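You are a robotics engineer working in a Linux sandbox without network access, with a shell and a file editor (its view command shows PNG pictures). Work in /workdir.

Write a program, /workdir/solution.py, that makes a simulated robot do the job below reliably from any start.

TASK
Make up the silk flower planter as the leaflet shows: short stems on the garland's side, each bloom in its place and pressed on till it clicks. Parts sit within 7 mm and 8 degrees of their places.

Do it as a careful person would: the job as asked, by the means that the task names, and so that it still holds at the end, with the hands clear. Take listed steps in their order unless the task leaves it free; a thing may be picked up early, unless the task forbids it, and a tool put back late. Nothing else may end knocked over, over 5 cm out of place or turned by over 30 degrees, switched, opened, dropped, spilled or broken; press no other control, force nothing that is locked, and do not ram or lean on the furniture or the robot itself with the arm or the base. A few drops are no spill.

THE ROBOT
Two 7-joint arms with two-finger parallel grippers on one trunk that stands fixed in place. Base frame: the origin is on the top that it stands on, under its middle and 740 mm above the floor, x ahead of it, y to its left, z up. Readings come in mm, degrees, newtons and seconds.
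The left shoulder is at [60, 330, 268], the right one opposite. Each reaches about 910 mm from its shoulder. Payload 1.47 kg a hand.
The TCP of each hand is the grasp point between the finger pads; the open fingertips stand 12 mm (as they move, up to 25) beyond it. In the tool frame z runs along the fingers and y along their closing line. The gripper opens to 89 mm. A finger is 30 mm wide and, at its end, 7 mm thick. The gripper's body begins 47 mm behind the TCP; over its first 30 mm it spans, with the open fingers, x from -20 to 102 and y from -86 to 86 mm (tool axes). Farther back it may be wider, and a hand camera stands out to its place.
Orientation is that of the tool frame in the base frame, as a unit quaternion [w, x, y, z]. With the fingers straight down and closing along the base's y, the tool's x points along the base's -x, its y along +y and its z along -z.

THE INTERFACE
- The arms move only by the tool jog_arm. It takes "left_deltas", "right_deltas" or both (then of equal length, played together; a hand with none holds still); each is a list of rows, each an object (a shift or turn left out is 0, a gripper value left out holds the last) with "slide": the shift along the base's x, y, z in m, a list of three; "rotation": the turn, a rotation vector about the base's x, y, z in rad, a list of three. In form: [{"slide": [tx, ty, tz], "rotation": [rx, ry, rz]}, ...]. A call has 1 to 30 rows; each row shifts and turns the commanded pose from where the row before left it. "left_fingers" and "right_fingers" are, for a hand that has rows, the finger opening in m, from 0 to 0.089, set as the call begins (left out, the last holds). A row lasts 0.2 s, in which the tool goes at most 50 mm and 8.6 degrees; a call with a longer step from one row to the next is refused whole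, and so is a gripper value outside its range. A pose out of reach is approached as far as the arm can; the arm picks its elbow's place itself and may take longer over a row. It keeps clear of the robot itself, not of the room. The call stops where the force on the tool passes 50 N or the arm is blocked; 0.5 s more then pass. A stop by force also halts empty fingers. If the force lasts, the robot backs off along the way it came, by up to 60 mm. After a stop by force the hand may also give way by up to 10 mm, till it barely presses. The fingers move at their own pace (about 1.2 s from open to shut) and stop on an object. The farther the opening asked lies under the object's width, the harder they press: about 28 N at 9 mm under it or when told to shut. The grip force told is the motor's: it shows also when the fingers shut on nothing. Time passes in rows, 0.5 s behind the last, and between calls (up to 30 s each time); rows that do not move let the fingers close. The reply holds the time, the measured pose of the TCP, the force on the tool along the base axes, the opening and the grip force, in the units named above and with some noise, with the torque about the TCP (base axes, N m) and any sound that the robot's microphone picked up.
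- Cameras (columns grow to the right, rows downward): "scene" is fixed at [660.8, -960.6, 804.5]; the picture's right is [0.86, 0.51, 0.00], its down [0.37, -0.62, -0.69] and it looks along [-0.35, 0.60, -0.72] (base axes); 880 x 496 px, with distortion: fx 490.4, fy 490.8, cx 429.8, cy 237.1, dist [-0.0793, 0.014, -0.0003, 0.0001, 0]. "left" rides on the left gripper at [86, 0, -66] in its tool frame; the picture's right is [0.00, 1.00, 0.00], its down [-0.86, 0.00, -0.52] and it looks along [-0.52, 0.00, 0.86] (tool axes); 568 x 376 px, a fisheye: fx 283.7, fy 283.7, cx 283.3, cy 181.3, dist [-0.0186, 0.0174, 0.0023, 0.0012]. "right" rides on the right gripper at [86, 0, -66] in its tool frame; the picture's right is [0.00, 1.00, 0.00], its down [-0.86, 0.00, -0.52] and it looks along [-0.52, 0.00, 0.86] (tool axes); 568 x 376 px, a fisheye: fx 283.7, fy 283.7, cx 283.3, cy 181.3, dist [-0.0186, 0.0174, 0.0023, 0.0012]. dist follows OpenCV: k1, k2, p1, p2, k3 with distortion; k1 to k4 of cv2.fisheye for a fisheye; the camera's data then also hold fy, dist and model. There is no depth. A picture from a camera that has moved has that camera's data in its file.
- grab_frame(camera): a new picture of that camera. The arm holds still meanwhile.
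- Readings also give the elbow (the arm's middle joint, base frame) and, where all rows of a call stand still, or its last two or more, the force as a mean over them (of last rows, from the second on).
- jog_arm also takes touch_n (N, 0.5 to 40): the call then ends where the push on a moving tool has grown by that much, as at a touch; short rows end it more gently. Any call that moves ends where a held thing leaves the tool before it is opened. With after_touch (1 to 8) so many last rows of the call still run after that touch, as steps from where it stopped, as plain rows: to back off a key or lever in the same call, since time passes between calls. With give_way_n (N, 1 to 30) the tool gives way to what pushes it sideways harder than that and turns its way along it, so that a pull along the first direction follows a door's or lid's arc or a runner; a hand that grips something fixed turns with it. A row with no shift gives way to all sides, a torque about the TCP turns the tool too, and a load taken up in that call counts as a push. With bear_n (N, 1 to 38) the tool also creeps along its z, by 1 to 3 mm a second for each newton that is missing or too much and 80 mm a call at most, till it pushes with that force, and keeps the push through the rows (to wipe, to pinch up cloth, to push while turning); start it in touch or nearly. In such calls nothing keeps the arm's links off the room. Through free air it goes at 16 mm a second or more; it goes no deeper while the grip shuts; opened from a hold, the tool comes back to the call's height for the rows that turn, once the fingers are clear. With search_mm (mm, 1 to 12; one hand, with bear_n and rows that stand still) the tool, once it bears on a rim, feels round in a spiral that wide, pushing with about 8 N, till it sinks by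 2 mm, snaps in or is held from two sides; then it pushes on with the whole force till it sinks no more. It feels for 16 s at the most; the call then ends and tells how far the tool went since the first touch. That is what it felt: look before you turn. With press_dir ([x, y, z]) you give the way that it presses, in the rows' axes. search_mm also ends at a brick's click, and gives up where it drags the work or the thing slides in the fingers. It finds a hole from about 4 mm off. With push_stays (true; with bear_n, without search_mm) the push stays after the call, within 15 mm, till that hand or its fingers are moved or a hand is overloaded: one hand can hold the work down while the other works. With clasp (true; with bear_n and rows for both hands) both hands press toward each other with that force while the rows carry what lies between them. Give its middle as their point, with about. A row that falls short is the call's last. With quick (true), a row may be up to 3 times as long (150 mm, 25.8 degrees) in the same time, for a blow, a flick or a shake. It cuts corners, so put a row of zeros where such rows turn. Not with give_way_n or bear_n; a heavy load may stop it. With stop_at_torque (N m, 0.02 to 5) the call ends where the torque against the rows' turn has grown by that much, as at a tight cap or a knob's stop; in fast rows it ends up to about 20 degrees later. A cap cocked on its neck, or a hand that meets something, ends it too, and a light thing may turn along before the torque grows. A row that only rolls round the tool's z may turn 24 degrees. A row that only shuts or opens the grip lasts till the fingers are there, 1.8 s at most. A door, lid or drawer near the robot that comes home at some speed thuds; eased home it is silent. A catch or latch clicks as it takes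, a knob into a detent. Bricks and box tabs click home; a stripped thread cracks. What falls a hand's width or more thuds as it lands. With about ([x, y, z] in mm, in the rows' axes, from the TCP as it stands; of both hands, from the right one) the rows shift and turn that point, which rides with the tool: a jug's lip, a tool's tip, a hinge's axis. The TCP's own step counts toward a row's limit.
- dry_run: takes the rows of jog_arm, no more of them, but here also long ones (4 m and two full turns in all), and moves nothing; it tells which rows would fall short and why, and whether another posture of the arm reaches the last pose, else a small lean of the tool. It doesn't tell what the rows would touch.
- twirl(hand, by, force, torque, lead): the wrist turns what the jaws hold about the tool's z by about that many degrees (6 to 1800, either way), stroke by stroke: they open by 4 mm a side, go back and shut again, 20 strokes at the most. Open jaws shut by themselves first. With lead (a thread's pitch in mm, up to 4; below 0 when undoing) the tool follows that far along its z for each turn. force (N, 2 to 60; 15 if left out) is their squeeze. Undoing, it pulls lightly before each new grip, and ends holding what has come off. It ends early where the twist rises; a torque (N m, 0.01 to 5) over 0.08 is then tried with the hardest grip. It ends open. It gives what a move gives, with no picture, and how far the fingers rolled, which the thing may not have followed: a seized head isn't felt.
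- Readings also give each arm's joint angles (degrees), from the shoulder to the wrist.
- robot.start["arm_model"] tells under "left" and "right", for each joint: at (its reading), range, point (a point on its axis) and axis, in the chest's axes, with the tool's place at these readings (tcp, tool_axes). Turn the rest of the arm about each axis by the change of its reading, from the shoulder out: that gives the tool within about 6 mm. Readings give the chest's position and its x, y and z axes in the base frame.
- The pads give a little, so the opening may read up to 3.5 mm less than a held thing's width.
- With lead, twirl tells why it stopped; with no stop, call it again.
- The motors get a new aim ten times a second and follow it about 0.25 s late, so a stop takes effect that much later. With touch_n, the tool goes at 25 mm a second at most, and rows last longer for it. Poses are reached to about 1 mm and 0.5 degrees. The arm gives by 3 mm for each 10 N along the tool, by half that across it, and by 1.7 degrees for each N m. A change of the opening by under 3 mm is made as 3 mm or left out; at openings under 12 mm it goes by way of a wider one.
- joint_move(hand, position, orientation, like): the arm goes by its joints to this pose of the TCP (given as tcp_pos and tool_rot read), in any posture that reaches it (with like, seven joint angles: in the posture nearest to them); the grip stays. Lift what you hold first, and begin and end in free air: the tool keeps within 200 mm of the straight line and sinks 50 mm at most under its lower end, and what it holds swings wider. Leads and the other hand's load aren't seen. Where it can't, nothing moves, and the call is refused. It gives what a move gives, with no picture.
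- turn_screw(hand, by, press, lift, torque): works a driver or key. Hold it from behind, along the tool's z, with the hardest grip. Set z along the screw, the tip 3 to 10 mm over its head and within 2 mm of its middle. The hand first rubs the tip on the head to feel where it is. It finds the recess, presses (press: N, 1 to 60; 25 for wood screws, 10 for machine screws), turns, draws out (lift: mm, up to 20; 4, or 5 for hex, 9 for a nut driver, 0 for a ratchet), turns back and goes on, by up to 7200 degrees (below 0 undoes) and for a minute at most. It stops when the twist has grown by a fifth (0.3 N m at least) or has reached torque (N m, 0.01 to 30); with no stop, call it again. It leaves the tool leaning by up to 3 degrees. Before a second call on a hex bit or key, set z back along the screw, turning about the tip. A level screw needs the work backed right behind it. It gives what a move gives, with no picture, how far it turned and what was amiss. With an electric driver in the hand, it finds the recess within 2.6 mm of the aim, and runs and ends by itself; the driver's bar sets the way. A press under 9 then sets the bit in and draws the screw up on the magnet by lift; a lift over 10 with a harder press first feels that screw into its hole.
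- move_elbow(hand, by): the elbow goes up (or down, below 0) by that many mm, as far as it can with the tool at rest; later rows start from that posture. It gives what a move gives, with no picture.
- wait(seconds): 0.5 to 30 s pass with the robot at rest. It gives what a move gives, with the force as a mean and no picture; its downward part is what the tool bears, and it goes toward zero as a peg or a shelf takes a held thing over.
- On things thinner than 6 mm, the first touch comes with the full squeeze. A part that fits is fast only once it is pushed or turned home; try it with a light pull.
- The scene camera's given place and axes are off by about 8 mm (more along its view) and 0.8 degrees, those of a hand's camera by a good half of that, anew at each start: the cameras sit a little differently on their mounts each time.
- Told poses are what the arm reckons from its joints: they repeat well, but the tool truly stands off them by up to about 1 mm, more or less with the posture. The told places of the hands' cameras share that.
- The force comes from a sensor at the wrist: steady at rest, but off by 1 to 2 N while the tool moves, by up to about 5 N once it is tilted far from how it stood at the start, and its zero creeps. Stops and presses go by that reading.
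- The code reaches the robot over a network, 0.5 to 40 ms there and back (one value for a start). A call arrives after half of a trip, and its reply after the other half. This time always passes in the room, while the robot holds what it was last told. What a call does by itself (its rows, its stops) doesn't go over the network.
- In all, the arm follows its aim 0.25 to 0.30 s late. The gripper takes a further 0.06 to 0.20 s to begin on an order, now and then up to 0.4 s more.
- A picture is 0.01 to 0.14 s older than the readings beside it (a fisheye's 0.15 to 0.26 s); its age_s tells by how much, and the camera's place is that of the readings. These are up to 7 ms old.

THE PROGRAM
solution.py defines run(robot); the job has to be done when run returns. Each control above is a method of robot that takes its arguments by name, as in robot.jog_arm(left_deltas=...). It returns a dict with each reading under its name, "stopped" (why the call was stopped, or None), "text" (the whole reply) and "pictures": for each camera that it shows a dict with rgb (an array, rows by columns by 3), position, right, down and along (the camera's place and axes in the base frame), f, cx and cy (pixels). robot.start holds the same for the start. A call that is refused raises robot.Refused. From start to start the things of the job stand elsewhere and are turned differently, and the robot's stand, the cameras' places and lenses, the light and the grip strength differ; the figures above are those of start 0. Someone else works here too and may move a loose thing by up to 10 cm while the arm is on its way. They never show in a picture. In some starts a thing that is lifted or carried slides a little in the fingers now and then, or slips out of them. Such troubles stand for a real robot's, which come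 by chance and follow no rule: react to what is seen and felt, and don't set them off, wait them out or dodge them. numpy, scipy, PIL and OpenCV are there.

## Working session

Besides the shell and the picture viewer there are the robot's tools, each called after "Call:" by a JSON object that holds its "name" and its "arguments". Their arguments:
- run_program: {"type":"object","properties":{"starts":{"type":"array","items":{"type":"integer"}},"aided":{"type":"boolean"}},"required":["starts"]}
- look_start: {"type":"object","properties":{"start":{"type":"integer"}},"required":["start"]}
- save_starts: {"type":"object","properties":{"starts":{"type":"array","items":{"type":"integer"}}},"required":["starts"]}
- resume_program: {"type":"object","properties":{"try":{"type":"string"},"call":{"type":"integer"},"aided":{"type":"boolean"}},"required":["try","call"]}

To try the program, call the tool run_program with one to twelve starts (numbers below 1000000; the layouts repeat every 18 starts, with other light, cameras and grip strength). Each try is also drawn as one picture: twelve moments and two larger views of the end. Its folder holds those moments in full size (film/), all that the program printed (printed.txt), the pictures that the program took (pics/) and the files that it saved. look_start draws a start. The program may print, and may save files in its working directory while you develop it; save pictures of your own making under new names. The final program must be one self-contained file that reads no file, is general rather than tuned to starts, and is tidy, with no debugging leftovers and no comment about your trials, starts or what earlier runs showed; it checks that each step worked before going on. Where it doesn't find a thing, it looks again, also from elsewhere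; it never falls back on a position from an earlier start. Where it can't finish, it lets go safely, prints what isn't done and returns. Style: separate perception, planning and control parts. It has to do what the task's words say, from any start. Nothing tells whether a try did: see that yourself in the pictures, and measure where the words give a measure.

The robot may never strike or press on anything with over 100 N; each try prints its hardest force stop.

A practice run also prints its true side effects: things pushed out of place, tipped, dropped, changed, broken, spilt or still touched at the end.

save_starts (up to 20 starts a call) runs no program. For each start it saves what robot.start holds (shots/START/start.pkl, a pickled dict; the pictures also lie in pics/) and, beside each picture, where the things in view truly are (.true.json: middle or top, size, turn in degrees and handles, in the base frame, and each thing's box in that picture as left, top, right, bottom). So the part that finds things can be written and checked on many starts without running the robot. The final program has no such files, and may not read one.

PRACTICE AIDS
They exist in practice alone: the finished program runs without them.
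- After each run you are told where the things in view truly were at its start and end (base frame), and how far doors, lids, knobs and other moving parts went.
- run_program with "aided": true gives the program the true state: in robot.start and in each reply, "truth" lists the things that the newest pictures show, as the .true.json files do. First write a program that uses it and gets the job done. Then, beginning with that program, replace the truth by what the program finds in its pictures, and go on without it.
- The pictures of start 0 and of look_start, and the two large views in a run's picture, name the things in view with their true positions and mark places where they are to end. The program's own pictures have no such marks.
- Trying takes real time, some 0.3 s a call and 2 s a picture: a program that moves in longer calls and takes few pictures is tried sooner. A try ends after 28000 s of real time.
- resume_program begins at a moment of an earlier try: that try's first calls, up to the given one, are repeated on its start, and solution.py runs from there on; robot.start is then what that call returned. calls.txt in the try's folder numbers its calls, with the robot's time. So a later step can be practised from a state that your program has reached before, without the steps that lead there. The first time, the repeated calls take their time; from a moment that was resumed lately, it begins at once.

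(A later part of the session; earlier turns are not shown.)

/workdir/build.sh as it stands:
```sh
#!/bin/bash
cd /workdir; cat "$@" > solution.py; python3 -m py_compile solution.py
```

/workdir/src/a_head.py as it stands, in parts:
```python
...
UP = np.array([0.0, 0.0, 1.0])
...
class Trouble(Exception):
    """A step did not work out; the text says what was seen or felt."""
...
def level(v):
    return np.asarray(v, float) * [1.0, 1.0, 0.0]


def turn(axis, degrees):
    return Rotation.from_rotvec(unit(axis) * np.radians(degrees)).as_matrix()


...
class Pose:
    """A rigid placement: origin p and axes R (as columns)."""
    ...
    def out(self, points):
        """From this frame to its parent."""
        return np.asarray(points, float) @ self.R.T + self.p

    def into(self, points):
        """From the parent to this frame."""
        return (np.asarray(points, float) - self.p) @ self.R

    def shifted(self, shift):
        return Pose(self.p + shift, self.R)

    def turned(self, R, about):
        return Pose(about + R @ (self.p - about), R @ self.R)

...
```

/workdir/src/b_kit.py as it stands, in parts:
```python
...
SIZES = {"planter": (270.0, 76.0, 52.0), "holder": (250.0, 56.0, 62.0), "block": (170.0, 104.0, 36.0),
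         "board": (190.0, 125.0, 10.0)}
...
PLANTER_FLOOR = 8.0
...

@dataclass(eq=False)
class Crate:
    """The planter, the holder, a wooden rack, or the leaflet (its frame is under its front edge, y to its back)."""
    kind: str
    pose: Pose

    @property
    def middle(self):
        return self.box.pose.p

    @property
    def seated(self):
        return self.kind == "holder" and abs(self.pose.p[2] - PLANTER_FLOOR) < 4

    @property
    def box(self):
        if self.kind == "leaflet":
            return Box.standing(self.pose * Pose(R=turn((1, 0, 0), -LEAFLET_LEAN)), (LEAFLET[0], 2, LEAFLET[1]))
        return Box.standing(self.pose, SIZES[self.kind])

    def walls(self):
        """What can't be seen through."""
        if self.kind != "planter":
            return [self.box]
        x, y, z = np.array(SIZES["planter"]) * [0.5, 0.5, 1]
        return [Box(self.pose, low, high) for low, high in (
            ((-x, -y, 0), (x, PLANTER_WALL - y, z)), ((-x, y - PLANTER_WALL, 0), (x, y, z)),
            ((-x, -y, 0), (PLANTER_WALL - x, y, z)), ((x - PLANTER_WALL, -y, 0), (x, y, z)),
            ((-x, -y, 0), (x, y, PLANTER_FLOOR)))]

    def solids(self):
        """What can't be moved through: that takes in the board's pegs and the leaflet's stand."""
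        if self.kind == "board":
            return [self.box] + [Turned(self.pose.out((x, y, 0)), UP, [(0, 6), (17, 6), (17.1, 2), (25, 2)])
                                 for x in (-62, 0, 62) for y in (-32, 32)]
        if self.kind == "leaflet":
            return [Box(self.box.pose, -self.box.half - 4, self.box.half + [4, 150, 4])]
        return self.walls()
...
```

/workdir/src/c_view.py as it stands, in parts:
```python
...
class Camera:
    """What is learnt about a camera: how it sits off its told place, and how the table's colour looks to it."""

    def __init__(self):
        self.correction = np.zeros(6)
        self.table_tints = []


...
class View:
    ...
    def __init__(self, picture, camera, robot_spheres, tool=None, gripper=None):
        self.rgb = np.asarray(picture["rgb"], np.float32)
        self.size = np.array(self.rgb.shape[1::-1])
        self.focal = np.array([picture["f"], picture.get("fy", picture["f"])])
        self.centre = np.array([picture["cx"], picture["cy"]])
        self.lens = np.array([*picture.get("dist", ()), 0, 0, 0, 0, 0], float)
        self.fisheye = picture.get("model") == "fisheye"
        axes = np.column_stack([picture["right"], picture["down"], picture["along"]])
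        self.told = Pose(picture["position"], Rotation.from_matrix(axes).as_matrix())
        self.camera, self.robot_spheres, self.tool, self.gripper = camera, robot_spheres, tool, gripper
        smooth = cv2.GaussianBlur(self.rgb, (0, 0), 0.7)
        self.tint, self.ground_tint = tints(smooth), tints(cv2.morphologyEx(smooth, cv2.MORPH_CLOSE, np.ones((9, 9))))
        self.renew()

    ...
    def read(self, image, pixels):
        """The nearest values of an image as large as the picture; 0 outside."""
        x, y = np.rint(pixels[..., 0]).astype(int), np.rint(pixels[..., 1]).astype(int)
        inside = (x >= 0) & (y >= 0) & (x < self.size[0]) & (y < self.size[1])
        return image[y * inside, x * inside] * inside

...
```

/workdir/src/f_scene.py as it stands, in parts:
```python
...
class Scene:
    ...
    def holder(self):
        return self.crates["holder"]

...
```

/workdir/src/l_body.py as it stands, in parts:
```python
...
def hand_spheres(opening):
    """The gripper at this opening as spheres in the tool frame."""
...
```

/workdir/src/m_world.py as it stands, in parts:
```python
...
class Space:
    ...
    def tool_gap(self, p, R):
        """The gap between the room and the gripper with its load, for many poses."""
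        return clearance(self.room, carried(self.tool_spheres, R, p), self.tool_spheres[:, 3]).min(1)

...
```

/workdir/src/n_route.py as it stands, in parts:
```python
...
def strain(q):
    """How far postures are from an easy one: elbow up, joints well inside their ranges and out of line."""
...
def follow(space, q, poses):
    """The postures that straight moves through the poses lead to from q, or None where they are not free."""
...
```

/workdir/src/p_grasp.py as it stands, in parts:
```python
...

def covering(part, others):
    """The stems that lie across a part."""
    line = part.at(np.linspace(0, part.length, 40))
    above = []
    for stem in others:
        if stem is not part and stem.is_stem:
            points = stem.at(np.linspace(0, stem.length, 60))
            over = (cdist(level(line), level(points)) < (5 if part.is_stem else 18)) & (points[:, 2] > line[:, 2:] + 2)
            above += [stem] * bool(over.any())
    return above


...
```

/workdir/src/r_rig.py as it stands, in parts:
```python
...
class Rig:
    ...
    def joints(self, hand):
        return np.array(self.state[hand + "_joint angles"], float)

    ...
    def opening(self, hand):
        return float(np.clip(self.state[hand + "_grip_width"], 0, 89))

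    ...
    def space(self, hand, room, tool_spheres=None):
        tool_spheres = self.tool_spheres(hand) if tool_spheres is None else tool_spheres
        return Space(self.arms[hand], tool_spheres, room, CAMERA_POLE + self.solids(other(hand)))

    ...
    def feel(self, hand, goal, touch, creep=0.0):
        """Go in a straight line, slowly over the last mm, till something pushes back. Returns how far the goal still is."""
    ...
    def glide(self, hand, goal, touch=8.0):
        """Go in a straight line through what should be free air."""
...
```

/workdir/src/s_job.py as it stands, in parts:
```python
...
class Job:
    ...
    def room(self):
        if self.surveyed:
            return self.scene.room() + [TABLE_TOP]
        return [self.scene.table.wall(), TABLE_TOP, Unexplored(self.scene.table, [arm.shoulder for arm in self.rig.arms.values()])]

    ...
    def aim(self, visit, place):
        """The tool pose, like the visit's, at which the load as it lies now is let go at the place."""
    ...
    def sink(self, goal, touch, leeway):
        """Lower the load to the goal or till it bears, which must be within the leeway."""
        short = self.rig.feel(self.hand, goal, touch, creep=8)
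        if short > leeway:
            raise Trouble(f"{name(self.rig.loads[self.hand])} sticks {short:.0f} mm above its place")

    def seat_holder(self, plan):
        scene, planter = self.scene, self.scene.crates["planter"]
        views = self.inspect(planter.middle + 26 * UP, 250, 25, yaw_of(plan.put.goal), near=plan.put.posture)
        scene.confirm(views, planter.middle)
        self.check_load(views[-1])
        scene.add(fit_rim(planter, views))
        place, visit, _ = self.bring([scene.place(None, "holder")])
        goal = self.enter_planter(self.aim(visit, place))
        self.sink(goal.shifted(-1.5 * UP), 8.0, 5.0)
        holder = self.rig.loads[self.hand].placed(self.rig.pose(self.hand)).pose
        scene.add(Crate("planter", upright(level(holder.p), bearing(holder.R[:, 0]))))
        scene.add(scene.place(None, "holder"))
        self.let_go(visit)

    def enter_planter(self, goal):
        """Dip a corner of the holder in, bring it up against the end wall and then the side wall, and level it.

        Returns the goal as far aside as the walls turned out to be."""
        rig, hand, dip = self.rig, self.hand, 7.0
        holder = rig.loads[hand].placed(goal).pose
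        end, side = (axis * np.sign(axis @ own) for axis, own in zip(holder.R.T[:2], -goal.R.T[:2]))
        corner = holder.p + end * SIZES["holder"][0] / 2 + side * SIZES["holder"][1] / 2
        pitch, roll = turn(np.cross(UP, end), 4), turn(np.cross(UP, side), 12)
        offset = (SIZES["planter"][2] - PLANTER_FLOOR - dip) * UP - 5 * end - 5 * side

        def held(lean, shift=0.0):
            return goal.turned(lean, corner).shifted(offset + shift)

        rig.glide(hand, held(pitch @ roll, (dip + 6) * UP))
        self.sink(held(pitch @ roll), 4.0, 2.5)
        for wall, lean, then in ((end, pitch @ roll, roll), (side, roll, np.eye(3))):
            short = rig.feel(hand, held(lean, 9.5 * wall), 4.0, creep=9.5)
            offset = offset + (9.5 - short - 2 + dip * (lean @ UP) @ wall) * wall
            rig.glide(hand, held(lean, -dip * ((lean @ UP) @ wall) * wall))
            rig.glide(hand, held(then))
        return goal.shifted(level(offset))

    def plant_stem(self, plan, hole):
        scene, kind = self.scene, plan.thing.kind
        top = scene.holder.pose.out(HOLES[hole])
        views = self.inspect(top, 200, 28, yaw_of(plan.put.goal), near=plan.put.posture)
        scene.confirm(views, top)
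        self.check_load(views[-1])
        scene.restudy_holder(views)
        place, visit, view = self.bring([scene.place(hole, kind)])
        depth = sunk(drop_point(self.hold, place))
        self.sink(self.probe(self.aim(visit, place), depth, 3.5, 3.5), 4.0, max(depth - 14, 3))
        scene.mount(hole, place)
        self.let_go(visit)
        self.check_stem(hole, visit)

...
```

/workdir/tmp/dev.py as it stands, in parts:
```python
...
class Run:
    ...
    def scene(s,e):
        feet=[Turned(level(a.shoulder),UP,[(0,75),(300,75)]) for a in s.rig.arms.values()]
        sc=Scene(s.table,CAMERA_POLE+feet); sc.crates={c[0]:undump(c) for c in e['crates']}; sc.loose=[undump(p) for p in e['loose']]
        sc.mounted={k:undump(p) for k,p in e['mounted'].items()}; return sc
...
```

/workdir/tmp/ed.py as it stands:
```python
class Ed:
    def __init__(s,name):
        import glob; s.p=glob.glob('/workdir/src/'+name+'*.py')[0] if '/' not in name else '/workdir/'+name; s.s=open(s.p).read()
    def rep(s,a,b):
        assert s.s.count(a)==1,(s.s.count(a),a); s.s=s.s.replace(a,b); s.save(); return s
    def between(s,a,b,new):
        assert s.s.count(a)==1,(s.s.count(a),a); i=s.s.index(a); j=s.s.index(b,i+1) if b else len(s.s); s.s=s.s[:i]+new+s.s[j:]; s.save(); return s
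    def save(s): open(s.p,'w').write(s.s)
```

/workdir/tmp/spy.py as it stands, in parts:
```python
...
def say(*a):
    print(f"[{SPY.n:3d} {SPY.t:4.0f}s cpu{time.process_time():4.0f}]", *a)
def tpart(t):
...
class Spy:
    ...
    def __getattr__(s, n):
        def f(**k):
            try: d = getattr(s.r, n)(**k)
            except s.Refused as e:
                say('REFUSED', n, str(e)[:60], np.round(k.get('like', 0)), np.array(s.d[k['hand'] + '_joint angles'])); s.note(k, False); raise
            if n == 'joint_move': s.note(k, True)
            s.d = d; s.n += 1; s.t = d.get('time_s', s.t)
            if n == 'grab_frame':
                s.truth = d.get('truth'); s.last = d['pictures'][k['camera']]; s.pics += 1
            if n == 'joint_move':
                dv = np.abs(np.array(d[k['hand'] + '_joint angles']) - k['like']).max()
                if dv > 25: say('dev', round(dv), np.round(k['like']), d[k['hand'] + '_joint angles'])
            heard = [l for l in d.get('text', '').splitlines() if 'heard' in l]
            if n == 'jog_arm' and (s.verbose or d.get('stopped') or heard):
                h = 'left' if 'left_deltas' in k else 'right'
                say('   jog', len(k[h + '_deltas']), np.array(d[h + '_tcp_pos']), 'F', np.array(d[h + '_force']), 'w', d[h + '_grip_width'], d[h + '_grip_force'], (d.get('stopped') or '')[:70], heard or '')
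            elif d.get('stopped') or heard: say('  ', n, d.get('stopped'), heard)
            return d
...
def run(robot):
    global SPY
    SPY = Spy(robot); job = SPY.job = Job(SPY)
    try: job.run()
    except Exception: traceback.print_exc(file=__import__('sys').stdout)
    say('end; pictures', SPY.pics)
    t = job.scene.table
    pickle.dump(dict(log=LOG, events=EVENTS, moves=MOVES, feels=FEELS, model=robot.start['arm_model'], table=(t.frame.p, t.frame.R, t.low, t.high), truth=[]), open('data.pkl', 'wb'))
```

```bash
cd /workdir && python3 - <<'EOF'
exec(open('/workdir/tmp/ed.py').read())
e=Ed('c_')
e.rep('''    """What is learnt about a camera: how it sits off its told place, and how the table's colour looks to it."""

    def __init__(self):
''','''    """What is learnt about a camera: its place on the tool, how it sits off that, and how the table looks to it."""

    def __init__(self):
        self.mount = None
''')
e.rep('''        self.camera, self.robot_spheres, self.tool, self.gripper''','''        if tool is not None:
            camera.mount = tool.into(self.told.p) if camera.mount is None else camera.mount
            self.told = Pose(tool.out(camera.mount), self.told.R)
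        self.camera, self.robot_spheres, self.tool, self.gripper''')
e=Ed('p_')
e.rep('''def covering(''','''@dataclass
class Entry:
    """The holder leaning into the planter by one corner, which lies toward its end and its side."""
    goal: Pose
    corner: np.ndarray
    end: np.ndarray
    side: np.ndarray
    DIP, PLAY, STANDOFF = 7.0, 2.0, 5.0

    def leans(self):
        """Corner down, long edge down, and level."""
        roll = turn(np.cross(UP, self.side), 12)
        return turn(np.cross(UP, self.end), 4) @ roll, roll, np.eye(3)

    def first_offset(self):
        return (SIZES["planter"][2] - PLANTER_FLOOR - self.DIP) * UP - self.STANDOFF * (self.end + self.side)

    def pose(self, lean, offset):
        return self.goal.turned(lean, self.corner).shifted(offset)


def best_entry(space, here, goal, holder):
    """The corner that leaves the gripper most room; the goal is the tool's pose when the holder is seated."""
    options = []
    for signs in itertools.product((1, -1), repeat=2):
        corner = holder.pose.out(np.array([*signs, 0]) * SIZES["holder"] / 2)
        entry = Entry(goal, corner, *(sign * axis for sign, axis in zip(signs, holder.pose.R.T)))
        pose = entry.pose(entry.leans()[0], entry.first_offset())
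        path = follow(space, here, [pose])
        if path is not None:
            options.append((space.tool_gap(pose.p[None], pose.R[None])[0] - 0.1 * strain(path[-1])[0], entry))
    if not options:
        raise Trouble("the arm can't lean the holder into the planter")
    return max(options, key=lambda option: option[0])[1]


def covering(''')
e=Ed('s_')
e.rep("goal = self.enter_planter(self.aim(visit, place))","goal = self.enter_planter(self.aim(visit, place), place)")
e.between('    def enter_planter','    def plant_stem','''    def enter_planter(self, goal, place):
        """Dip a corner of the holder in, bring it up against the end wall and then the side wall, and level it.

        Returns the goal as far aside as the walls turned out to be."""
        rig, hand = self.rig, self.hand
        entry = best_entry(rig.space(hand, self.room(), hand_spheres(rig.opening(hand))), rig.joints(hand), goal, place)
        leans, offset, stroke = entry.leans(), entry.first_offset(), entry.STANDOFF + entry.PLAY + 2.5
        rig.glide(hand, entry.pose(leans[0], offset + (entry.DIP + 6) * UP))
        self.sink(entry.pose(leans[0], offset), 4.0, 2.5)
        for wall, lean, then in zip((entry.end, entry.side), leans, leans[1:]):
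            short = rig.feel(hand, entry.pose(lean, offset + stroke * wall), 4.0, creep=stroke)
            offset = offset + (stroke - short + entry.DIP * (lean @ UP) @ wall - entry.PLAY) * wall
            rig.glide(hand, entry.pose(then, offset))
        return goal.shifted(level(offset))

''')
EOF
./build.sh src/*.py tmp/spy.py; python3 tmp/t6.py 2>&1 | grep -v "    ok" | cut -c1-200
```

```text
014_start0 [('holder', [440.0, -217.0]), ('leaflet', [483.0, -77.0]), ('planter', [323.0, -425.0]), ('block', [201.0, -103.0]), ('board', [569.0, -470.0])] [1.77 0.52 3.28 3.  ]
  planter [-0.4 -0.2  0. ] rim [-0.2  0.5 -0. ] [-0.9 -0.8 -0.3] holder [-0.6 -0.4 -0.3] garland [np.float64(0.0), nan] 180
  presence [0.99 0.94 0.98 0.98 0.98 0.98 0.97 0.97 0.96 0.96 0.96 0.9  0.91 0.92 0.93 0.91 0.92]
015_start7 [('holder', [381.0, 45.0]), ('leaflet', [574.0, 118.0]), ('planter', [340.0, 268.0]), ('block', [534.0, 434.0]), ('board', [166.0, 67.0])] [1.79 0.58 3.93 3.2 ]
  planter [ 0.7 -0.5 -0.1] rim [ 0.4 -0.5 -0.1] [ 0.5 -0.4 -0.1] holder [-0.5 -0.5 -0.4] garland [nan, np.float64(0.0)] 0
  presence [0.99 0.94 0.99 0.97 0.98 0.92 0.96 0.92 0.97 0.97 0.93 0.93 0.95 0.94 0.92 0.94 0.94]
015_start5 [('holder', [497.0, 221.0]), ('leaflet', [562.0, 113.0]), ('planter', [340.0, 268.0]), ('block', [534.0, 435.0]), ('board', [158.0, 96.0])] [1.78 0.56 4.48 3.91]
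  planter [ 1.5 -0.8  0. ] rim [ 1.1 -0.7  0.1] [ 0.4 -0.4 -0. ] holder [ 0.9 -0.3 -0.4] garland [nan, np.float64(0.0)] 0
  presence [0.99 0.95 0.99 0.98 0.98 0.95 0.96 0.96 0.94 0.96 0.96 0.95 0.93 0.92 0.91 0.92 0.95]
015_start9 [('holder', [476.0, -245.0]), ('leaflet', [551.0, -97.0]), ('planter', [278.0, -348.0]), ('block', [179.0, -86.0]), ('board', [582.0, -503.0])] [1.68 0.5  4.68 2.91]
  planter [-0.4 -0.3  0.2] rim [-0.3  0.1  0.1] [ 0.1 -0.1  0.1] holder [ 0.5 -0.9 -0.2] garland [np.float64(0.15718954248366013), nan] 0
  presence [0.99 0.93 0.98 0.98 0.98 0.95 0.97 0.97 0.96 0.96 0.94 0.84 0.93 0.91 0.92 0.92 0.94]
015_start12 [('holder', [425.0, 188.0]), ('leaflet', [619.0, 185.0]), ('planter', [343.0, 251.0]), ('block', [533.0, 434.0]), ('board', [166.0, 67.0])] [1.81 0.55 4.07 3.52]
  planter [-0.3 -0.6 -0.5] rim [-0.4 -0.2 -0.5] [-0.4  0.  -0.6] holder [-0.3 -0.1 -0.3] garland [np.float64(0.0), np.float64(0.1388888888888889)] 179
  presence [0.99 0.92 0.99 0.98 0.99 0.94 0.96 0.92 0.93 0.95 0.96 0.95 0.95 0.94 0.93 0.94 0.95]
015_start13 [('holder', [433.0, -226.0]), ('leaflet', [631.0, -193.0]), ('planter', [368.0, -296.0]), ('block', [201.0, -102.0]), ('board', [569.0, -470.0])] [1.63 0.5  4.56 3.48]
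  planter [-0.2  0.6 -0. ] rim [-0.8  0.1 -0.2] [-0.5  0.1  0.1] holder [-0.6  0.3  0.1] garland [nan, np.float64(0.1638888888888889)] 180
  presence [0.99 0.93 0.99 0.98 0.98 0.97 0.97 0.97 0.96 0.96 0.96 0.93 0.91 0.92 0.94 0.88 0.94]
    BAD long long tilt 69 [ 1.3  2.  -7.4] 0.6 
015_start14 [('holder', [383.0, -104.0]), ('leaflet', [477.0, -30.0]), ('planter', [390.0, -307.0]), ('block', [201.0, -103.0]), ('board', [569.0, -470.0])] [1.75 0.53 3.2  3.22]
  planter [0.7 0.3 0.4] rim [-0.2  0.   0.3] [ 0.4 -0.6  0.4] holder [-0.6 -0.2  0.5] garland [np.float64(0.0), np.float64(0.1650326797385621)] -180
  presence [0.99 0.96 0.99 0.99 0.97 0.94 0.97 0.97 0.96 0.97 0.96 0.92 0.91 0.84 0.84 0.93 0.88]
```

Call:
{"name": "run_program", "arguments": {"starts": [0,1,2,3,5,9], "aided": true}}

```text
start 0: the program ran to its end; ended at 12 s after 10 calls; force stops 0; side effects: none; picture: runs/017_start0/film.png
truly, at the start (base frame, mm): garland planter middle [323.0, -425.0, 26.0], turned -132.0 degrees; stem holder middle [441.0, -217.0, 31.0], turned 149.0 degrees; short stem middle [164.0, -197.0, 12.0], turned -41.0 degrees; long stem middle [217.0, 60.0, 11.0], turned -24.0 degrees; short stem middle [182.0, -128.0, 66.0], turned -45.0 degrees; long stem middle [61.0, -202.0, 11.0], turned -40.0 degrees; short stem middle [269.0, -274.0, 12.0], turned -155.0 degrees; long stem middle [311.0, -34.0, 11.0], turned -87.0 degrees; silk bloom middle [551.0, -592.0, 20.0], turned -121.0 degrees; silk bloom middle [494.0, -547.0, 20.0], turned 102.0 degrees; silk bloom middle [702.0, -412.0, 20.0], turned -176.0 degrees; silk bloom middle [631.0, -378.0, 20.0], turned -142.0 degrees; silk bloom middle [531.0, -377.0, 30.0], turned -38.0 degrees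; silk bloom middle [663.0, -575.0, 20.0], turned -35.0 degrees; planter leaflet middle [550.0, -11.0, 133.0], turned -45.0 degrees; stem block middle [202.0, -103.0, 18.0], turned -45.0 degrees
truly, at the end (base frame, mm): garland planter middle [323.0, -425.0, 26.0], turned -132.0 degrees; stem holder middle [441.0, -217.0, 31.0], turned 149.0 degrees; short stem middle [164.0, -197.0, 12.0], turned -41.0 degrees; long stem middle [217.0, 60.0, 11.0], turned -24.0 degrees; short stem middle [182.0, -128.0, 66.0], turned -45.0 degrees; long stem middle [61.0, -202.0, 11.0], turned -40.0 degrees; short stem middle [269.0, -274.0, 12.0], turned -155.0 degrees; long stem middle [311.0, -34.0, 11.0], turned -87.0 degrees; silk bloom middle [551.0, -592.0, 20.0], turned -121.0 degrees; silk bloom middle [494.0, -547.0, 20.0], turned 102.0 degrees; silk bloom middle [702.0, -412.0, 20.0], turned -176.0 degrees; silk bloom middle [631.0, -378.0, 20.0], turned -142.0 degrees; silk bloom middle [531.0, -377.0, 30.0], turned -38.0 degrees; silk bloom middle [663.0, -575.0, 20.0], turned -35.0 degrees; bloom board middle [569.0, -470.0, 12.0], turned -45.0 degrees
Traceback (most recent call last):
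  File "solution.py", line 2640, in run
    try: job.run()
         ~~~~~~~^^
  File "solution.py", line 2103, in run
    self.survey()
    ~~~~~~~~~~~^^
  File "solution.py", line 2238, in survey
    views += self.sweep(coverage, most)
             ~~~~~~~~~~^^^^^^^^^^^^^^^^
  File "solution.py", line 2273, in sweep
    rig.travel(self.space(), posture)
    ~~~~~~~~~~^^^^^^^^^^^^^^^^^^^^^^^
  File "solution.py", line 2013, in travel
    if all(self._swing(space.arm, corner, corner is path[-1]) for corner in path):
       ~~~^^^^^^^^^^^^^^^^^^^^^^^^^^^^^^^^^^^^^^^^^^^^^^^^^^^^^^^^^^^^^^^^^^^^^^^
  File "solution.py", line 2013, in <genexpr>
    if all(self._swing(space.arm, corner, corner is path[-1]) for corner in path):
           ~~~~~~~~~~~^^^^^^^^^^^^^^^^^^^^^^^^^^^^^^^^^^^^^^^
  File "solution.py", line 2024, in _swing
    self.state = self.robot.joint_move(
                 ~~~~~~~~~~~~~~~~~~~~~^
  File "solution.py", line 2572, in f
    if n == 'joint_move': s.note(k, True)
                          ~~~~~~^^^^^^^^^
  File "solution.py", line 2566, in note
    MOVES.append(dict(n=s.n, hand=k['hand'], ok=ok, like=k['like'], q={h: s.d[h + '_joint angles'] for h in HANDS}, load=load and dump(load), width=s.d[k['hand'] + '_grip_width']))
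                                                                          ~~~^^^^^^^^^^^^^^^^^^^^^
KeyError: 'left_joint angles'
[  9   10s cpu   1] end; pictures 2

start 1: the program ran to its end; ended at 8 s after 8 calls; force stops 0; side effects: none; picture: runs/017_start1/film.png
truly, at the start (base frame, mm): garland planter middle [322.0, -246.0, 26.0], turned -46.0 degrees; stem holder middle [411.0, -211.0, 31.0], turned -45.0 degrees; short stem middle [396.0, -51.0, 12.0], turned 151.0 degrees; long stem middle [311.0, -36.0, 11.0], turned 70.0 degrees; short stem middle [147.0, -93.0, 66.0], turned -45.0 degrees; long stem middle [138.0, -214.0, 11.0], turned -75.0 degrees; short stem middle [231.0, 16.0, 12.0], turned 129.0 degrees; long stem middle [296.0, 173.0, 14.0], turned -173.0 degrees; silk bloom middle [332.0, -389.0, 20.0], turned -20.0 degrees; silk bloom middle [621.0, -345.0, 20.0], turned -51.0 degrees; silk bloom middle [627.0, -542.0, 20.0], turned 14.0 degrees; silk bloom middle [497.0, -399.0, 30.0], turned -70.0 degrees; silk bloom middle [290.0, -327.0, 20.0], turned -129.0 degrees; silk bloom middle [441.0, -503.0, 20.0], turned -175.0 degrees; planter leaflet middle [549.0, 12.0, 133.0], turned -47.0 degrees; bloom board middle [545.0, -449.0, 12.0], turned -44.0 degrees
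truly, at the end (base frame, mm): garland planter middle [322.0, -246.0, 26.0], turned -46.0 degrees; stem holder middle [411.0, -211.0, 31.0], turned -45.0 degrees; short stem middle [396.0, -51.0, 12.0], turned 151.0 degrees; long stem middle [311.0, -36.0, 11.0], turned 70.0 degrees; short stem middle [147.0, -93.0, 66.0], turned -45.0 degrees; long stem middle [138.0, -214.0, 11.0], turned -75.0 degrees; short stem middle [231.0, 16.0, 12.0], turned 129.0 degrees; long stem middle [296.0, 173.0, 14.0], turned -173.0 degrees; silk bloom middle [332.0, -389.0, 20.0], turned -20.0 degrees; silk bloom middle [621.0, -345.0, 20.0], turned -51.0 degrees; silk bloom middle [627.0, -542.0, 20.0], turned 14.0 degrees; silk bloom middle [497.0, -399.0, 30.0], turned -70.0 degrees; silk bloom middle [290.0, -327.0, 20.0], turned -129.0 degrees; silk bloom middle [441.0, -503.0, 20.0], turned -175.0 degrees; bloom board middle [545.0, -449.0, 12.0], turned -44.0 degrees
Traceback (most recent call last):
  File "solution.py", line 2640, in run
    try: job.run()
         ~~~~~~~^^
  File "solution.py", line 2103, in run
    self.survey()
    ~~~~~~~~~~~^^
  File "solution.py", line 2238, in survey
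    views += self.sweep(coverage, most)
             ~~~~~~~~~~^^^^^^^^^^^^^^^^
  File "solution.py", line 2273, in sweep
    rig.travel(self.space(), posture)
    ~~~~~~~~~~^^^^^^^^^^^^^^^^^^^^^^^
  File "solution.py", line 2013, in travel
    if all(self._swing(space.arm, corner, corner is path[-1]) for corner in path):
       ~~~^^^^^^^^^^^^^^^^^^^^^^^^^^^^^^^^^^^^^^^^^^^^^^^^^^^^^^^^^^^^^^^^^^^^^^^
  File "solution.py", line 2013, in <genexpr>
    if all(self._swing(space.arm, corner, corner is path[-1]) for corner in path):
           ~~~~~~~~~~~^^^^^^^^^^^^^^^^^^^^^^^^^^^^^^^^^^^^^^^
  File "solution.py", line 2024, in _swing
    self.state = self.robot.joint_move(
                 ~~~~~~~~~~~~~~~~~~~~~^
  File "solution.py", line 2572, in f
    if n == 'joint_move': s.note(k, True)
                          ~~~~~~^^^^^^^^^
  File "solution.py", line 2566, in note
    MOVES.append(dict(n=s.n, hand=k['hand'], ok=ok, like=k['like'], q={h: s.d[h + '_joint angles'] for h in HANDS}, load=load and dump(load), width=s.d[k['hand'] + '_grip_width']))
                                                                          ~~~^^^^^^^^^^^^^^^^^^^^^
KeyError: 'left_joint angles'
[  7    6s cpu   1] end; pictures 2

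start 2: the program ran to its end; ended at 3 s after 3 calls; force stops 0; side effects: none; picture: runs/017_start2/film.png
truly, at the start (base frame, mm): garland planter middle [325.0, -326.0, 26.0], turned -128.0 degrees; stem holder middle [426.0, -141.0, 31.0], turned 141.0 degrees; short stem middle [297.0, 9.0, 12.0], turned 7.0 degrees; long stem middle [183.0, -39.0, 94.0], turned -45.0 degrees; short stem middle [105.0, -199.0, 12.0], turned 105.0 degrees; long stem middle [287.0, -103.0, 8.0], turned -150.0 degrees; short stem middle [119.0, 38.0, 12.0], turned 101.0 degrees; long stem middle [199.0, -258.0, 11.0], turned 44.0 degrees; silk bloom middle [757.0, -438.0, 20.0], turned 102.0 degrees; silk bloom middle [492.0, -349.0, 20.0], turned 169.0 degrees; silk bloom middle [549.0, -590.0, 20.0], turned 58.0 degrees; silk bloom middle [631.0, -369.0, 20.0], turned 58.0 degrees; silk bloom middle [375.0, -433.0, 20.0], turned 174.0 degrees; silk bloom middle [601.0, -470.0, 30.0], turned -27.0 degrees; planter leaflet middle [612.0, -86.0, 133.0], turned -48.0 degrees; stem block middle [202.0, -103.0, 18.0], turned -45.0 degrees
truly, at the end (base frame, mm): garland planter middle [325.0, -326.0, 26.0], turned -128.0 degrees; stem holder middle [426.0, -141.0, 31.0], turned 141.0 degrees; short stem middle [297.0, 9.0, 12.0], turned 7.0 degrees; long stem middle [183.0, -39.0, 94.0], turned -45.0 degrees; short stem middle [105.0, -199.0, 12.0], turned 105.0 degrees; long stem middle [287.0, -103.0, 8.0], turned -150.0 degrees; short stem middle [119.0, 38.0, 12.0], turned 101.0 degrees; long stem middle [199.0, -258.0, 11.0], turned 44.0 degrees; silk bloom middle [757.0, -438.0, 20.0], turned 102.0 degrees; silk bloom middle [492.0,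 -349.0, 20.0], turned 169.0 degrees; silk bloom middle [549.0, -590.0, 20.0], turned 58.0 degrees; silk bloom middle [631.0, -369.0, 20.0], turned 58.0 degrees; silk bloom middle [375.0, -433.0, 20.0], turned 174.0 degrees; silk bloom middle [601.0, -470.0, 30.0], turned -27.0 degrees
Traceback (most recent call last):
  File "solution.py", line 2640, in run
    try: job.run()
         ~~~~~~~^^
  File "solution.py", line 2103, in run
    self.survey()
    ~~~~~~~~~~~^^
  File "solution.py", line 2237, in survey
    self.use(hand)
    ~~~~~~~~^^^^^^
  File "solution.py", line 2201, in use
    self.park(other(hand))
    ~~~~~~~~~^^^^^^^^^^^^^
  File "solution.py", line 2196, in park
    self.rig.travel(space, parking(space, self.rig.joints(hand), work))
    ~~~~~~~~~~~~~~~^^^^^^^^^^^^^^^^^^^^^^^^^^^^^^^^^^^^^^^^^^^^^^^^^^^^
  File "solution.py", line 2013, in travel
    if all(self._swing(space.arm, corner, corner is path[-1]) for corner in path):
       ~~~^^^^^^^^^^^^^^^^^^^^^^^^^^^^^^^^^^^^^^^^^^^^^^^^^^^^^^^^^^^^^^^^^^^^^^^
  File "solution.py", line 2013, in <genexpr>
    if all(self._swing(space.arm, corner, corner is path[-1]) for corner in path):
           ~~~~~~~~~~~^^^^^^^^^^^^^^^^^^^^^^^^^^^^^^^^^^^^^^^
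  File "solution.py", line 2024, in _swing
    self.state = self.robot.joint_move(
                 ~~~~~~~~~~~~~~~~~~~~~^
  File "solution.py", line 2572, in f
    if n == 'joint_move': s.note(k, True)
                          ~~~~~~^^^^^^^^^
  File "solution.py", line 2566, in note
    MOVES.append(dict(n=s.n, hand=k['hand'], ok=ok, like=k['like'], q={h: s.d[h + '_joint angles'] for h in HANDS}, load=load and dump(load), width=s.d[k['hand'] + '_grip_width']))
                                                                          ~~~^^^^^^^^^^^^^^^^^^^^^
KeyError: 'left_joint angles'
[  2    1s cpu   1] end; pictures 1

start 3: the program ran to its end; ended at 4 s after 3 calls; force stops 0; side effects: none; picture: runs/017_start3/film.png
truly, at the start (base frame, mm): garland planter middle [352.0, 277.0, 26.0], turned -136.0 degrees; stem holder middle [417.0, 191.0, 31.0], turned -135.0 degrees; short stem middle [723.0, 430.0, 12.0], turned -51.0 degrees; long stem middle [734.0, 297.0, 8.0], turned -93.0 degrees; short stem middle [577.0, 343.0, 12.0], turned -163.0 degrees; long stem middle [381.0, 486.0, 11.0], turned -19.0 degrees; short stem middle [447.0, 540.0, 12.0], turned 22.0 degrees; long stem middle [259.0, 384.0, 11.0], turned 8.0 degrees; silk bloom middle [169.0, 182.0, 20.0], turned -69.0 degrees; silk bloom middle [272.0, -26.0, 20.0], turned 175.0 degrees; silk bloom middle [301.0, 65.0, 20.0], turned -59.0 degrees; silk bloom middle [42.0, 109.0, 20.0], turned -81.0 degrees; silk bloom middle [462.0, 115.0, 20.0], turned 135.0 degrees; silk bloom middle [183.0, -90.0, 20.0], turned 159.0 degrees; stem block middle [534.0, 435.0, 18.0], turned -135.0 degrees; planter leaflet middle [598.0, 35.0, 133.0], turned -137.0 degrees
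truly, at the end (base frame, mm): garland planter middle [352.0, 277.0, 26.0], turned -136.0 degrees; stem holder middle [417.0, 191.0, 31.0], turned -135.0 degrees; short stem middle [723.0, 430.0, 12.0], turned -51.0 degrees; long stem middle [734.0, 297.0, 8.0], turned -93.0 degrees; short stem middle [577.0, 343.0, 12.0], turned -163.0 degrees; long stem middle [381.0, 486.0, 11.0], turned -19.0 degrees; short stem middle [447.0, 540.0, 12.0], turned 22.0 degrees; long stem middle [259.0, 384.0, 11.0], turned 8.0 degrees; silk bloom middle [169.0, 182.0, 20.0], turned -69.0 degrees; silk bloom middle [272.0, -26.0, 20.0], turned 175.0 degrees; silk bloom middle [301.0, 65.0, 20.0], turned -59.0 degrees; silk bloom middle [42.0, 109.0, 20.0], turned -81.0 degrees; silk bloom middle [462.0, 115.0, 20.0], turned 135.0 degrees; silk bloom middle [183.0, -90.0, 20.0], turned 159.0 degrees; planter leaflet middle [598.0, 35.0, 133.0], turned -137.0 degrees; stem block middle [534.0, 435.0, 18.0], turned -135.0 degrees
Traceback (most recent call last):
  File "solution.py", line 2640, in run
    try: job.run()
         ~~~~~~~^^
  File "solution.py", line 2103, in run
    self.survey()
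    ~~~~~~~~~~~^^
  File "solution.py", line 2232, in survey
    self.rise(hand)
    ~~~~~~~~~^^^^^^
  File "solution.py", line 2262, in rise
    rig.travel(space, found[1])
    ~~~~~~~~~~^^^^^^^^^^^^^^^^^
  File "solution.py", line 2013, in travel
    if all(self._swing(space.arm, corner, corner is path[-1]) for corner in path):
       ~~~^^^^^^^^^^^^^^^^^^^^^^^^^^^^^^^^^^^^^^^^^^^^^^^^^^^^^^^^^^^^^^^^^^^^^^^
  File "solution.py", line 2013, in <genexpr>
    if all(self._swing(space.arm, corner, corner is path[-1]) for corner in path):
           ~~~~~~~~~~~^^^^^^^^^^^^^^^^^^^^^^^^^^^^^^^^^^^^^^^
  File "solution.py", line 2024, in _swing
    self.state = self.robot.joint_move(
                 ~~~~~~~~~~~~~~~~~~~~~^
  File "solution.py", line 2572, in f
    if n == 'joint_move': s.note(k, True)
                          ~~~~~~^^^^^^^^^
  File "solution.py", line 2566, in note
    MOVES.append(dict(n=s.n, hand=k['hand'], ok=ok, like=k['like'], q={h: s.d[h + '_joint angles'] for h in HANDS}, load=load and dump(load), width=s.d[k['hand'] + '_grip_width']))
                                                                          ~~~^^^^^^^^^^^^^^^^^^^^^
KeyError: 'left_joint angles'
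[  2    1s cpu   1] end; pictures 1

start 5: the program ran to its end; ended at 12 s after 9 calls; force stops 0; side effects: none; picture: runs/017_start5/film.png
truly, at the start (base frame, mm): garland planter middle [339.0, 269.0, 26.0], turned -135.0 degrees; stem holder middle [496.0, 221.0, 31.0], turned -142.0 degrees; short stem middle [365.0, 587.0, 12.0], turned -12.0 degrees; long stem middle [630.0, 420.0, 11.0], turned 49.0 degrees; short stem middle [620.0, 348.0, 12.0], turned 14.0 degrees; long stem middle [262.0, 378.0, 11.0], turned -135.0 degrees; short stem middle [411.0, 448.0, 12.0], turned -71.0 degrees; long stem middle [510.0, 365.0, 94.0], turned -135.0 degrees; silk bloom middle [194.0, -70.0, 20.0], turned 178.0 degrees; silk bloom middle [242.0, 68.0, 20.0], turned -71.0 degrees; silk bloom middle [378.0, 104.0, 20.0], turned -48.0 degrees; silk bloom middle [183.0, 359.0, 20.0], turned -97.0 degrees; silk bloom middle [81.0, -43.0, 20.0], turned -62.0 degrees; silk bloom middle [82.0, 137.0, 17.0], turned -149.0 degrees; stem block middle [534.0, 435.0, 18.0], turned -135.0 degrees; planter leaflet middle [638.0, 58.0, 133.0], turned -125.0 degrees
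truly, at the end (base frame, mm): garland planter middle [339.0, 269.0, 26.0], turned -135.0 degrees; stem holder middle [496.0, 221.0, 31.0], turned -142.0 degrees; short stem middle [365.0, 587.0, 12.0], turned -12.0 degrees; long stem middle [630.0, 420.0, 11.0], turned 49.0 degrees; short stem middle [620.0, 348.0, 12.0], turned 14.0 degrees; long stem middle [262.0, 378.0, 11.0], turned -135.0 degrees; short stem middle [411.0, 448.0, 12.0], turned -71.0 degrees; long stem middle [510.0, 365.0, 94.0], turned -135.0 degrees; silk bloom middle [194.0, -70.0, 20.0], turned 178.0 degrees; silk bloom middle [242.0, 68.0, 20.0], turned -71.0 degrees; silk bloom middle [378.0, 104.0, 20.0], turned -48.0 degrees; silk bloom middle [183.0, 359.0, 20.0], turned -97.0 degrees; silk bloom middle [81.0, -43.0, 20.0], turned -62.0 degrees; silk bloom middle [82.0, 137.0, 17.0], turned -149.0 degrees; stem block middle [534.0, 435.0, 18.0], turned -135.0 degrees; planter leaflet middle [638.0, 58.0, 133.0], turned -125.0 degrees
Traceback (most recent call last):
  File "solution.py", line 2640, in run
    try: job.run()
         ~~~~~~~^^
  File "solution.py", line 2103, in run
    self.survey()
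    ~~~~~~~~~~~^^
  File "solution.py", line 2238, in survey
    views += self.sweep(coverage, most)
             ~~~~~~~~~~^^^^^^^^^^^^^^^^
  File "solution.py", line 2273, in sweep
    rig.travel(self.space(), posture)
    ~~~~~~~~~~^^^^^^^^^^^^^^^^^^^^^^^
  File "solution.py", line 2013, in travel
    if all(self._swing(space.arm, corner, corner is path[-1]) for corner in path):
       ~~~^^^^^^^^^^^^^^^^^^^^^^^^^^^^^^^^^^^^^^^^^^^^^^^^^^^^^^^^^^^^^^^^^^^^^^^
  File "solution.py", line 2013, in <genexpr>
    if all(self._swing(space.arm, corner, corner is path[-1]) for corner in path):
           ~~~~~~~~~~~^^^^^^^^^^^^^^^^^^^^^^^^^^^^^^^^^^^^^^^
  File "solution.py", line 2024, in _swing
    self.state = self.robot.joint_move(
                 ~~~~~~~~~~~~~~~~~~~~~^
  File "solution.py", line 2572, in f
    if n == 'joint_move': s.note(k, True)
                          ~~~~~~^^^^^^^^^
  File "solution.py", line 2566, in note
    MOVES.append(dict(n=s.n, hand=k['hand'], ok=ok, like=k['like'], q={h: s.d[h + '_joint angles'] for h in HANDS}, load=load and dump(load), width=s.d[k['hand'] + '_grip_width']))
                                                                          ~~~^^^^^^^^^^^^^^^^^^^^^
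KeyError: 'left_joint angles'
[  8   10s cpu   1] end; pictures 2

start 9: the program ran to its end; ended at 11 s after 9 calls; force stops 0; side effects: none; picture: runs/017_start9/film.png
truly, at the start (base frame, mm): garland planter middle [278.0, -348.0, 26.0], turned 68.0 degrees; stem holder middle [475.0, -244.0, 31.0], turned -43.0 degrees; short stem middle [115.0, -69.0, 66.0], turned -43.0 degrees; long stem middle [133.0, 89.0, 11.0], turned 4.0 degrees; short stem middle [141.0, -208.0, 12.0], turned -65.0 degrees; long stem middle [298.0, 39.0, 8.0], turned -117.0 degrees; short stem middle [205.0, -154.0, 66.0], turned -43.0 degrees; long stem middle [342.0, 20.0, 11.0], turned -144.0 degrees; silk bloom middle [636.0, -368.0, 20.0], turned 147.0 degrees; silk bloom middle [393.0, -444.0, 20.0], turned -118.0 degrees; silk bloom middle [513.0, -463.0, 30.0], turned -88.0 degrees; silk bloom middle [509.0, -594.0, 20.0], turned 7.0 degrees; silk bloom middle [697.0, -493.0, 20.0], turned -160.0 degrees; silk bloom middle [670.0, -584.0, 20.0], turned -106.0 degrees; planter leaflet middle [622.0, -35.0, 133.0], turned -49.0 degrees; stem block middle [179.0, -86.0, 18.0], turned -43.0 degrees
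truly, at the end (base frame, mm): garland planter middle [278.0, -348.0, 26.0], turned 68.0 degrees; stem holder middle [475.0, -244.0, 31.0], turned -43.0 degrees; short stem middle [115.0, -69.0, 66.0], turned -43.0 degrees; long stem middle [133.0, 89.0, 11.0], turned 4.0 degrees; short stem middle [141.0, -208.0, 12.0], turned -65.0 degrees; long stem middle [298.0, 39.0, 8.0], turned -117.0 degrees; short stem middle [205.0, -154.0, 66.0], turned -43.0 degrees; long stem middle [342.0, 20.0, 11.0], turned -144.0 degrees; silk bloom middle [636.0, -368.0, 20.0], turned 147.0 degrees; silk bloom middle [393.0, -444.0, 20.0], turned -118.0 degrees; silk bloom middle [513.0, -463.0, 30.0], turned -88.0 degrees; silk bloom middle [509.0, -594.0, 20.0], turned 7.0 degrees; silk bloom middle [697.0, -493.0, 20.0], turned -160.0 degrees; silk bloom middle [670.0, -584.0, 20.0], turned -106.0 degrees; bloom board middle [582.0, -502.0, 12.0], turned -50.0 degrees; stem block middle [179.0, -86.0, 18.0], turned -43.0 degrees
Traceback (most recent call last):
  File "solution.py", line 2640, in run
    try: job.run()
         ~~~~~~~^^
  File "solution.py", line 2103, in run
    self.survey()
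    ~~~~~~~~~~~^^
  File "solution.py", line 2238, in survey
    views += self.sweep(coverage, most)
             ~~~~~~~~~~^^^^^^^^^^^^^^^^
  File "solution.py", line 2273, in sweep
    rig.travel(self.space(), posture)
    ~~~~~~~~~~^^^^^^^^^^^^^^^^^^^^^^^
  File "solution.py", line 2013, in travel
    if all(self._swing(space.arm, corner, corner is path[-1]) for corner in path):
       ~~~^^^^^^^^^^^^^^^^^^^^^^^^^^^^^^^^^^^^^^^^^^^^^^^^^^^^^^^^^^^^^^^^^^^^^^^
  File "solution.py", line 2013, in <genexpr>
    if all(self._swing(space.arm, corner, corner is path[-1]) for corner in path):
           ~~~~~~~~~~~^^^^^^^^^^^^^^^^^^^^^^^^^^^^^^^^^^^^^^^
  File "solution.py", line 2024, in _swing
    self.state = self.robot.joint_move(
                 ~~~~~~~~~~~~~~~~~~~~~^
  File "solution.py", line 2572, in f
    if n == 'joint_move': s.note(k, True)
                          ~~~~~~^^^^^^^^^
  File "solution.py", line 2566, in note
    MOVES.append(dict(n=s.n, hand=k['hand'], ok=ok, like=k['like'], q={h: s.d[h + '_joint angles'] for h in HANDS}, load=load and dump(load), width=s.d[k['hand'] + '_grip_width']))
                                                                          ~~~^^^^^^^^^^^^^^^^^^^^^
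KeyError: 'left_joint angles'
[  8    9s cpu   1] end; pictures 2
```

```bash
cd /workdir && python3 - <<'EOF'
exec(open('/workdir/tmp/ed.py').read())
e=Ed('tmp/spy.py')
e.rep("s.d = d; s.n += 1;","s.d = {**s.d, **d}; s.n += 1;")
e.rep('''    print(f"[{SPY.n:3d} {SPY.t:4.0f}s cpu{time.process_time():4.0f}]", *a)''','''    _print(f"[{SPY.n:3d} {SPY.t:4.0f}s c{time.process_time():3.0f}]", *a, file=OUT)
import io, builtins
OUT = io.StringIO(); _print = builtins.print; SAID = []
def print(*a): SAID.append(' '.join(map(str, a)))''')
e.rep("    except Exception: traceback.print_exc(file=__import__('sys').stdout)\n","    except Exception as e:\n        traceback.print_exc(file=OUT); SAID.append('CRASH ' + repr(e))\n")
e.rep("    t = job.scene.table\n","    open('log.txt', 'w').write(OUT.getvalue()); _print(' | '.join(SAID)[-420:])\n    t = job.scene.table\n")
EOF
./build.sh src/*.py tmp/spy.py; rm -rf runs/017_*
```

```text
(no output)
```

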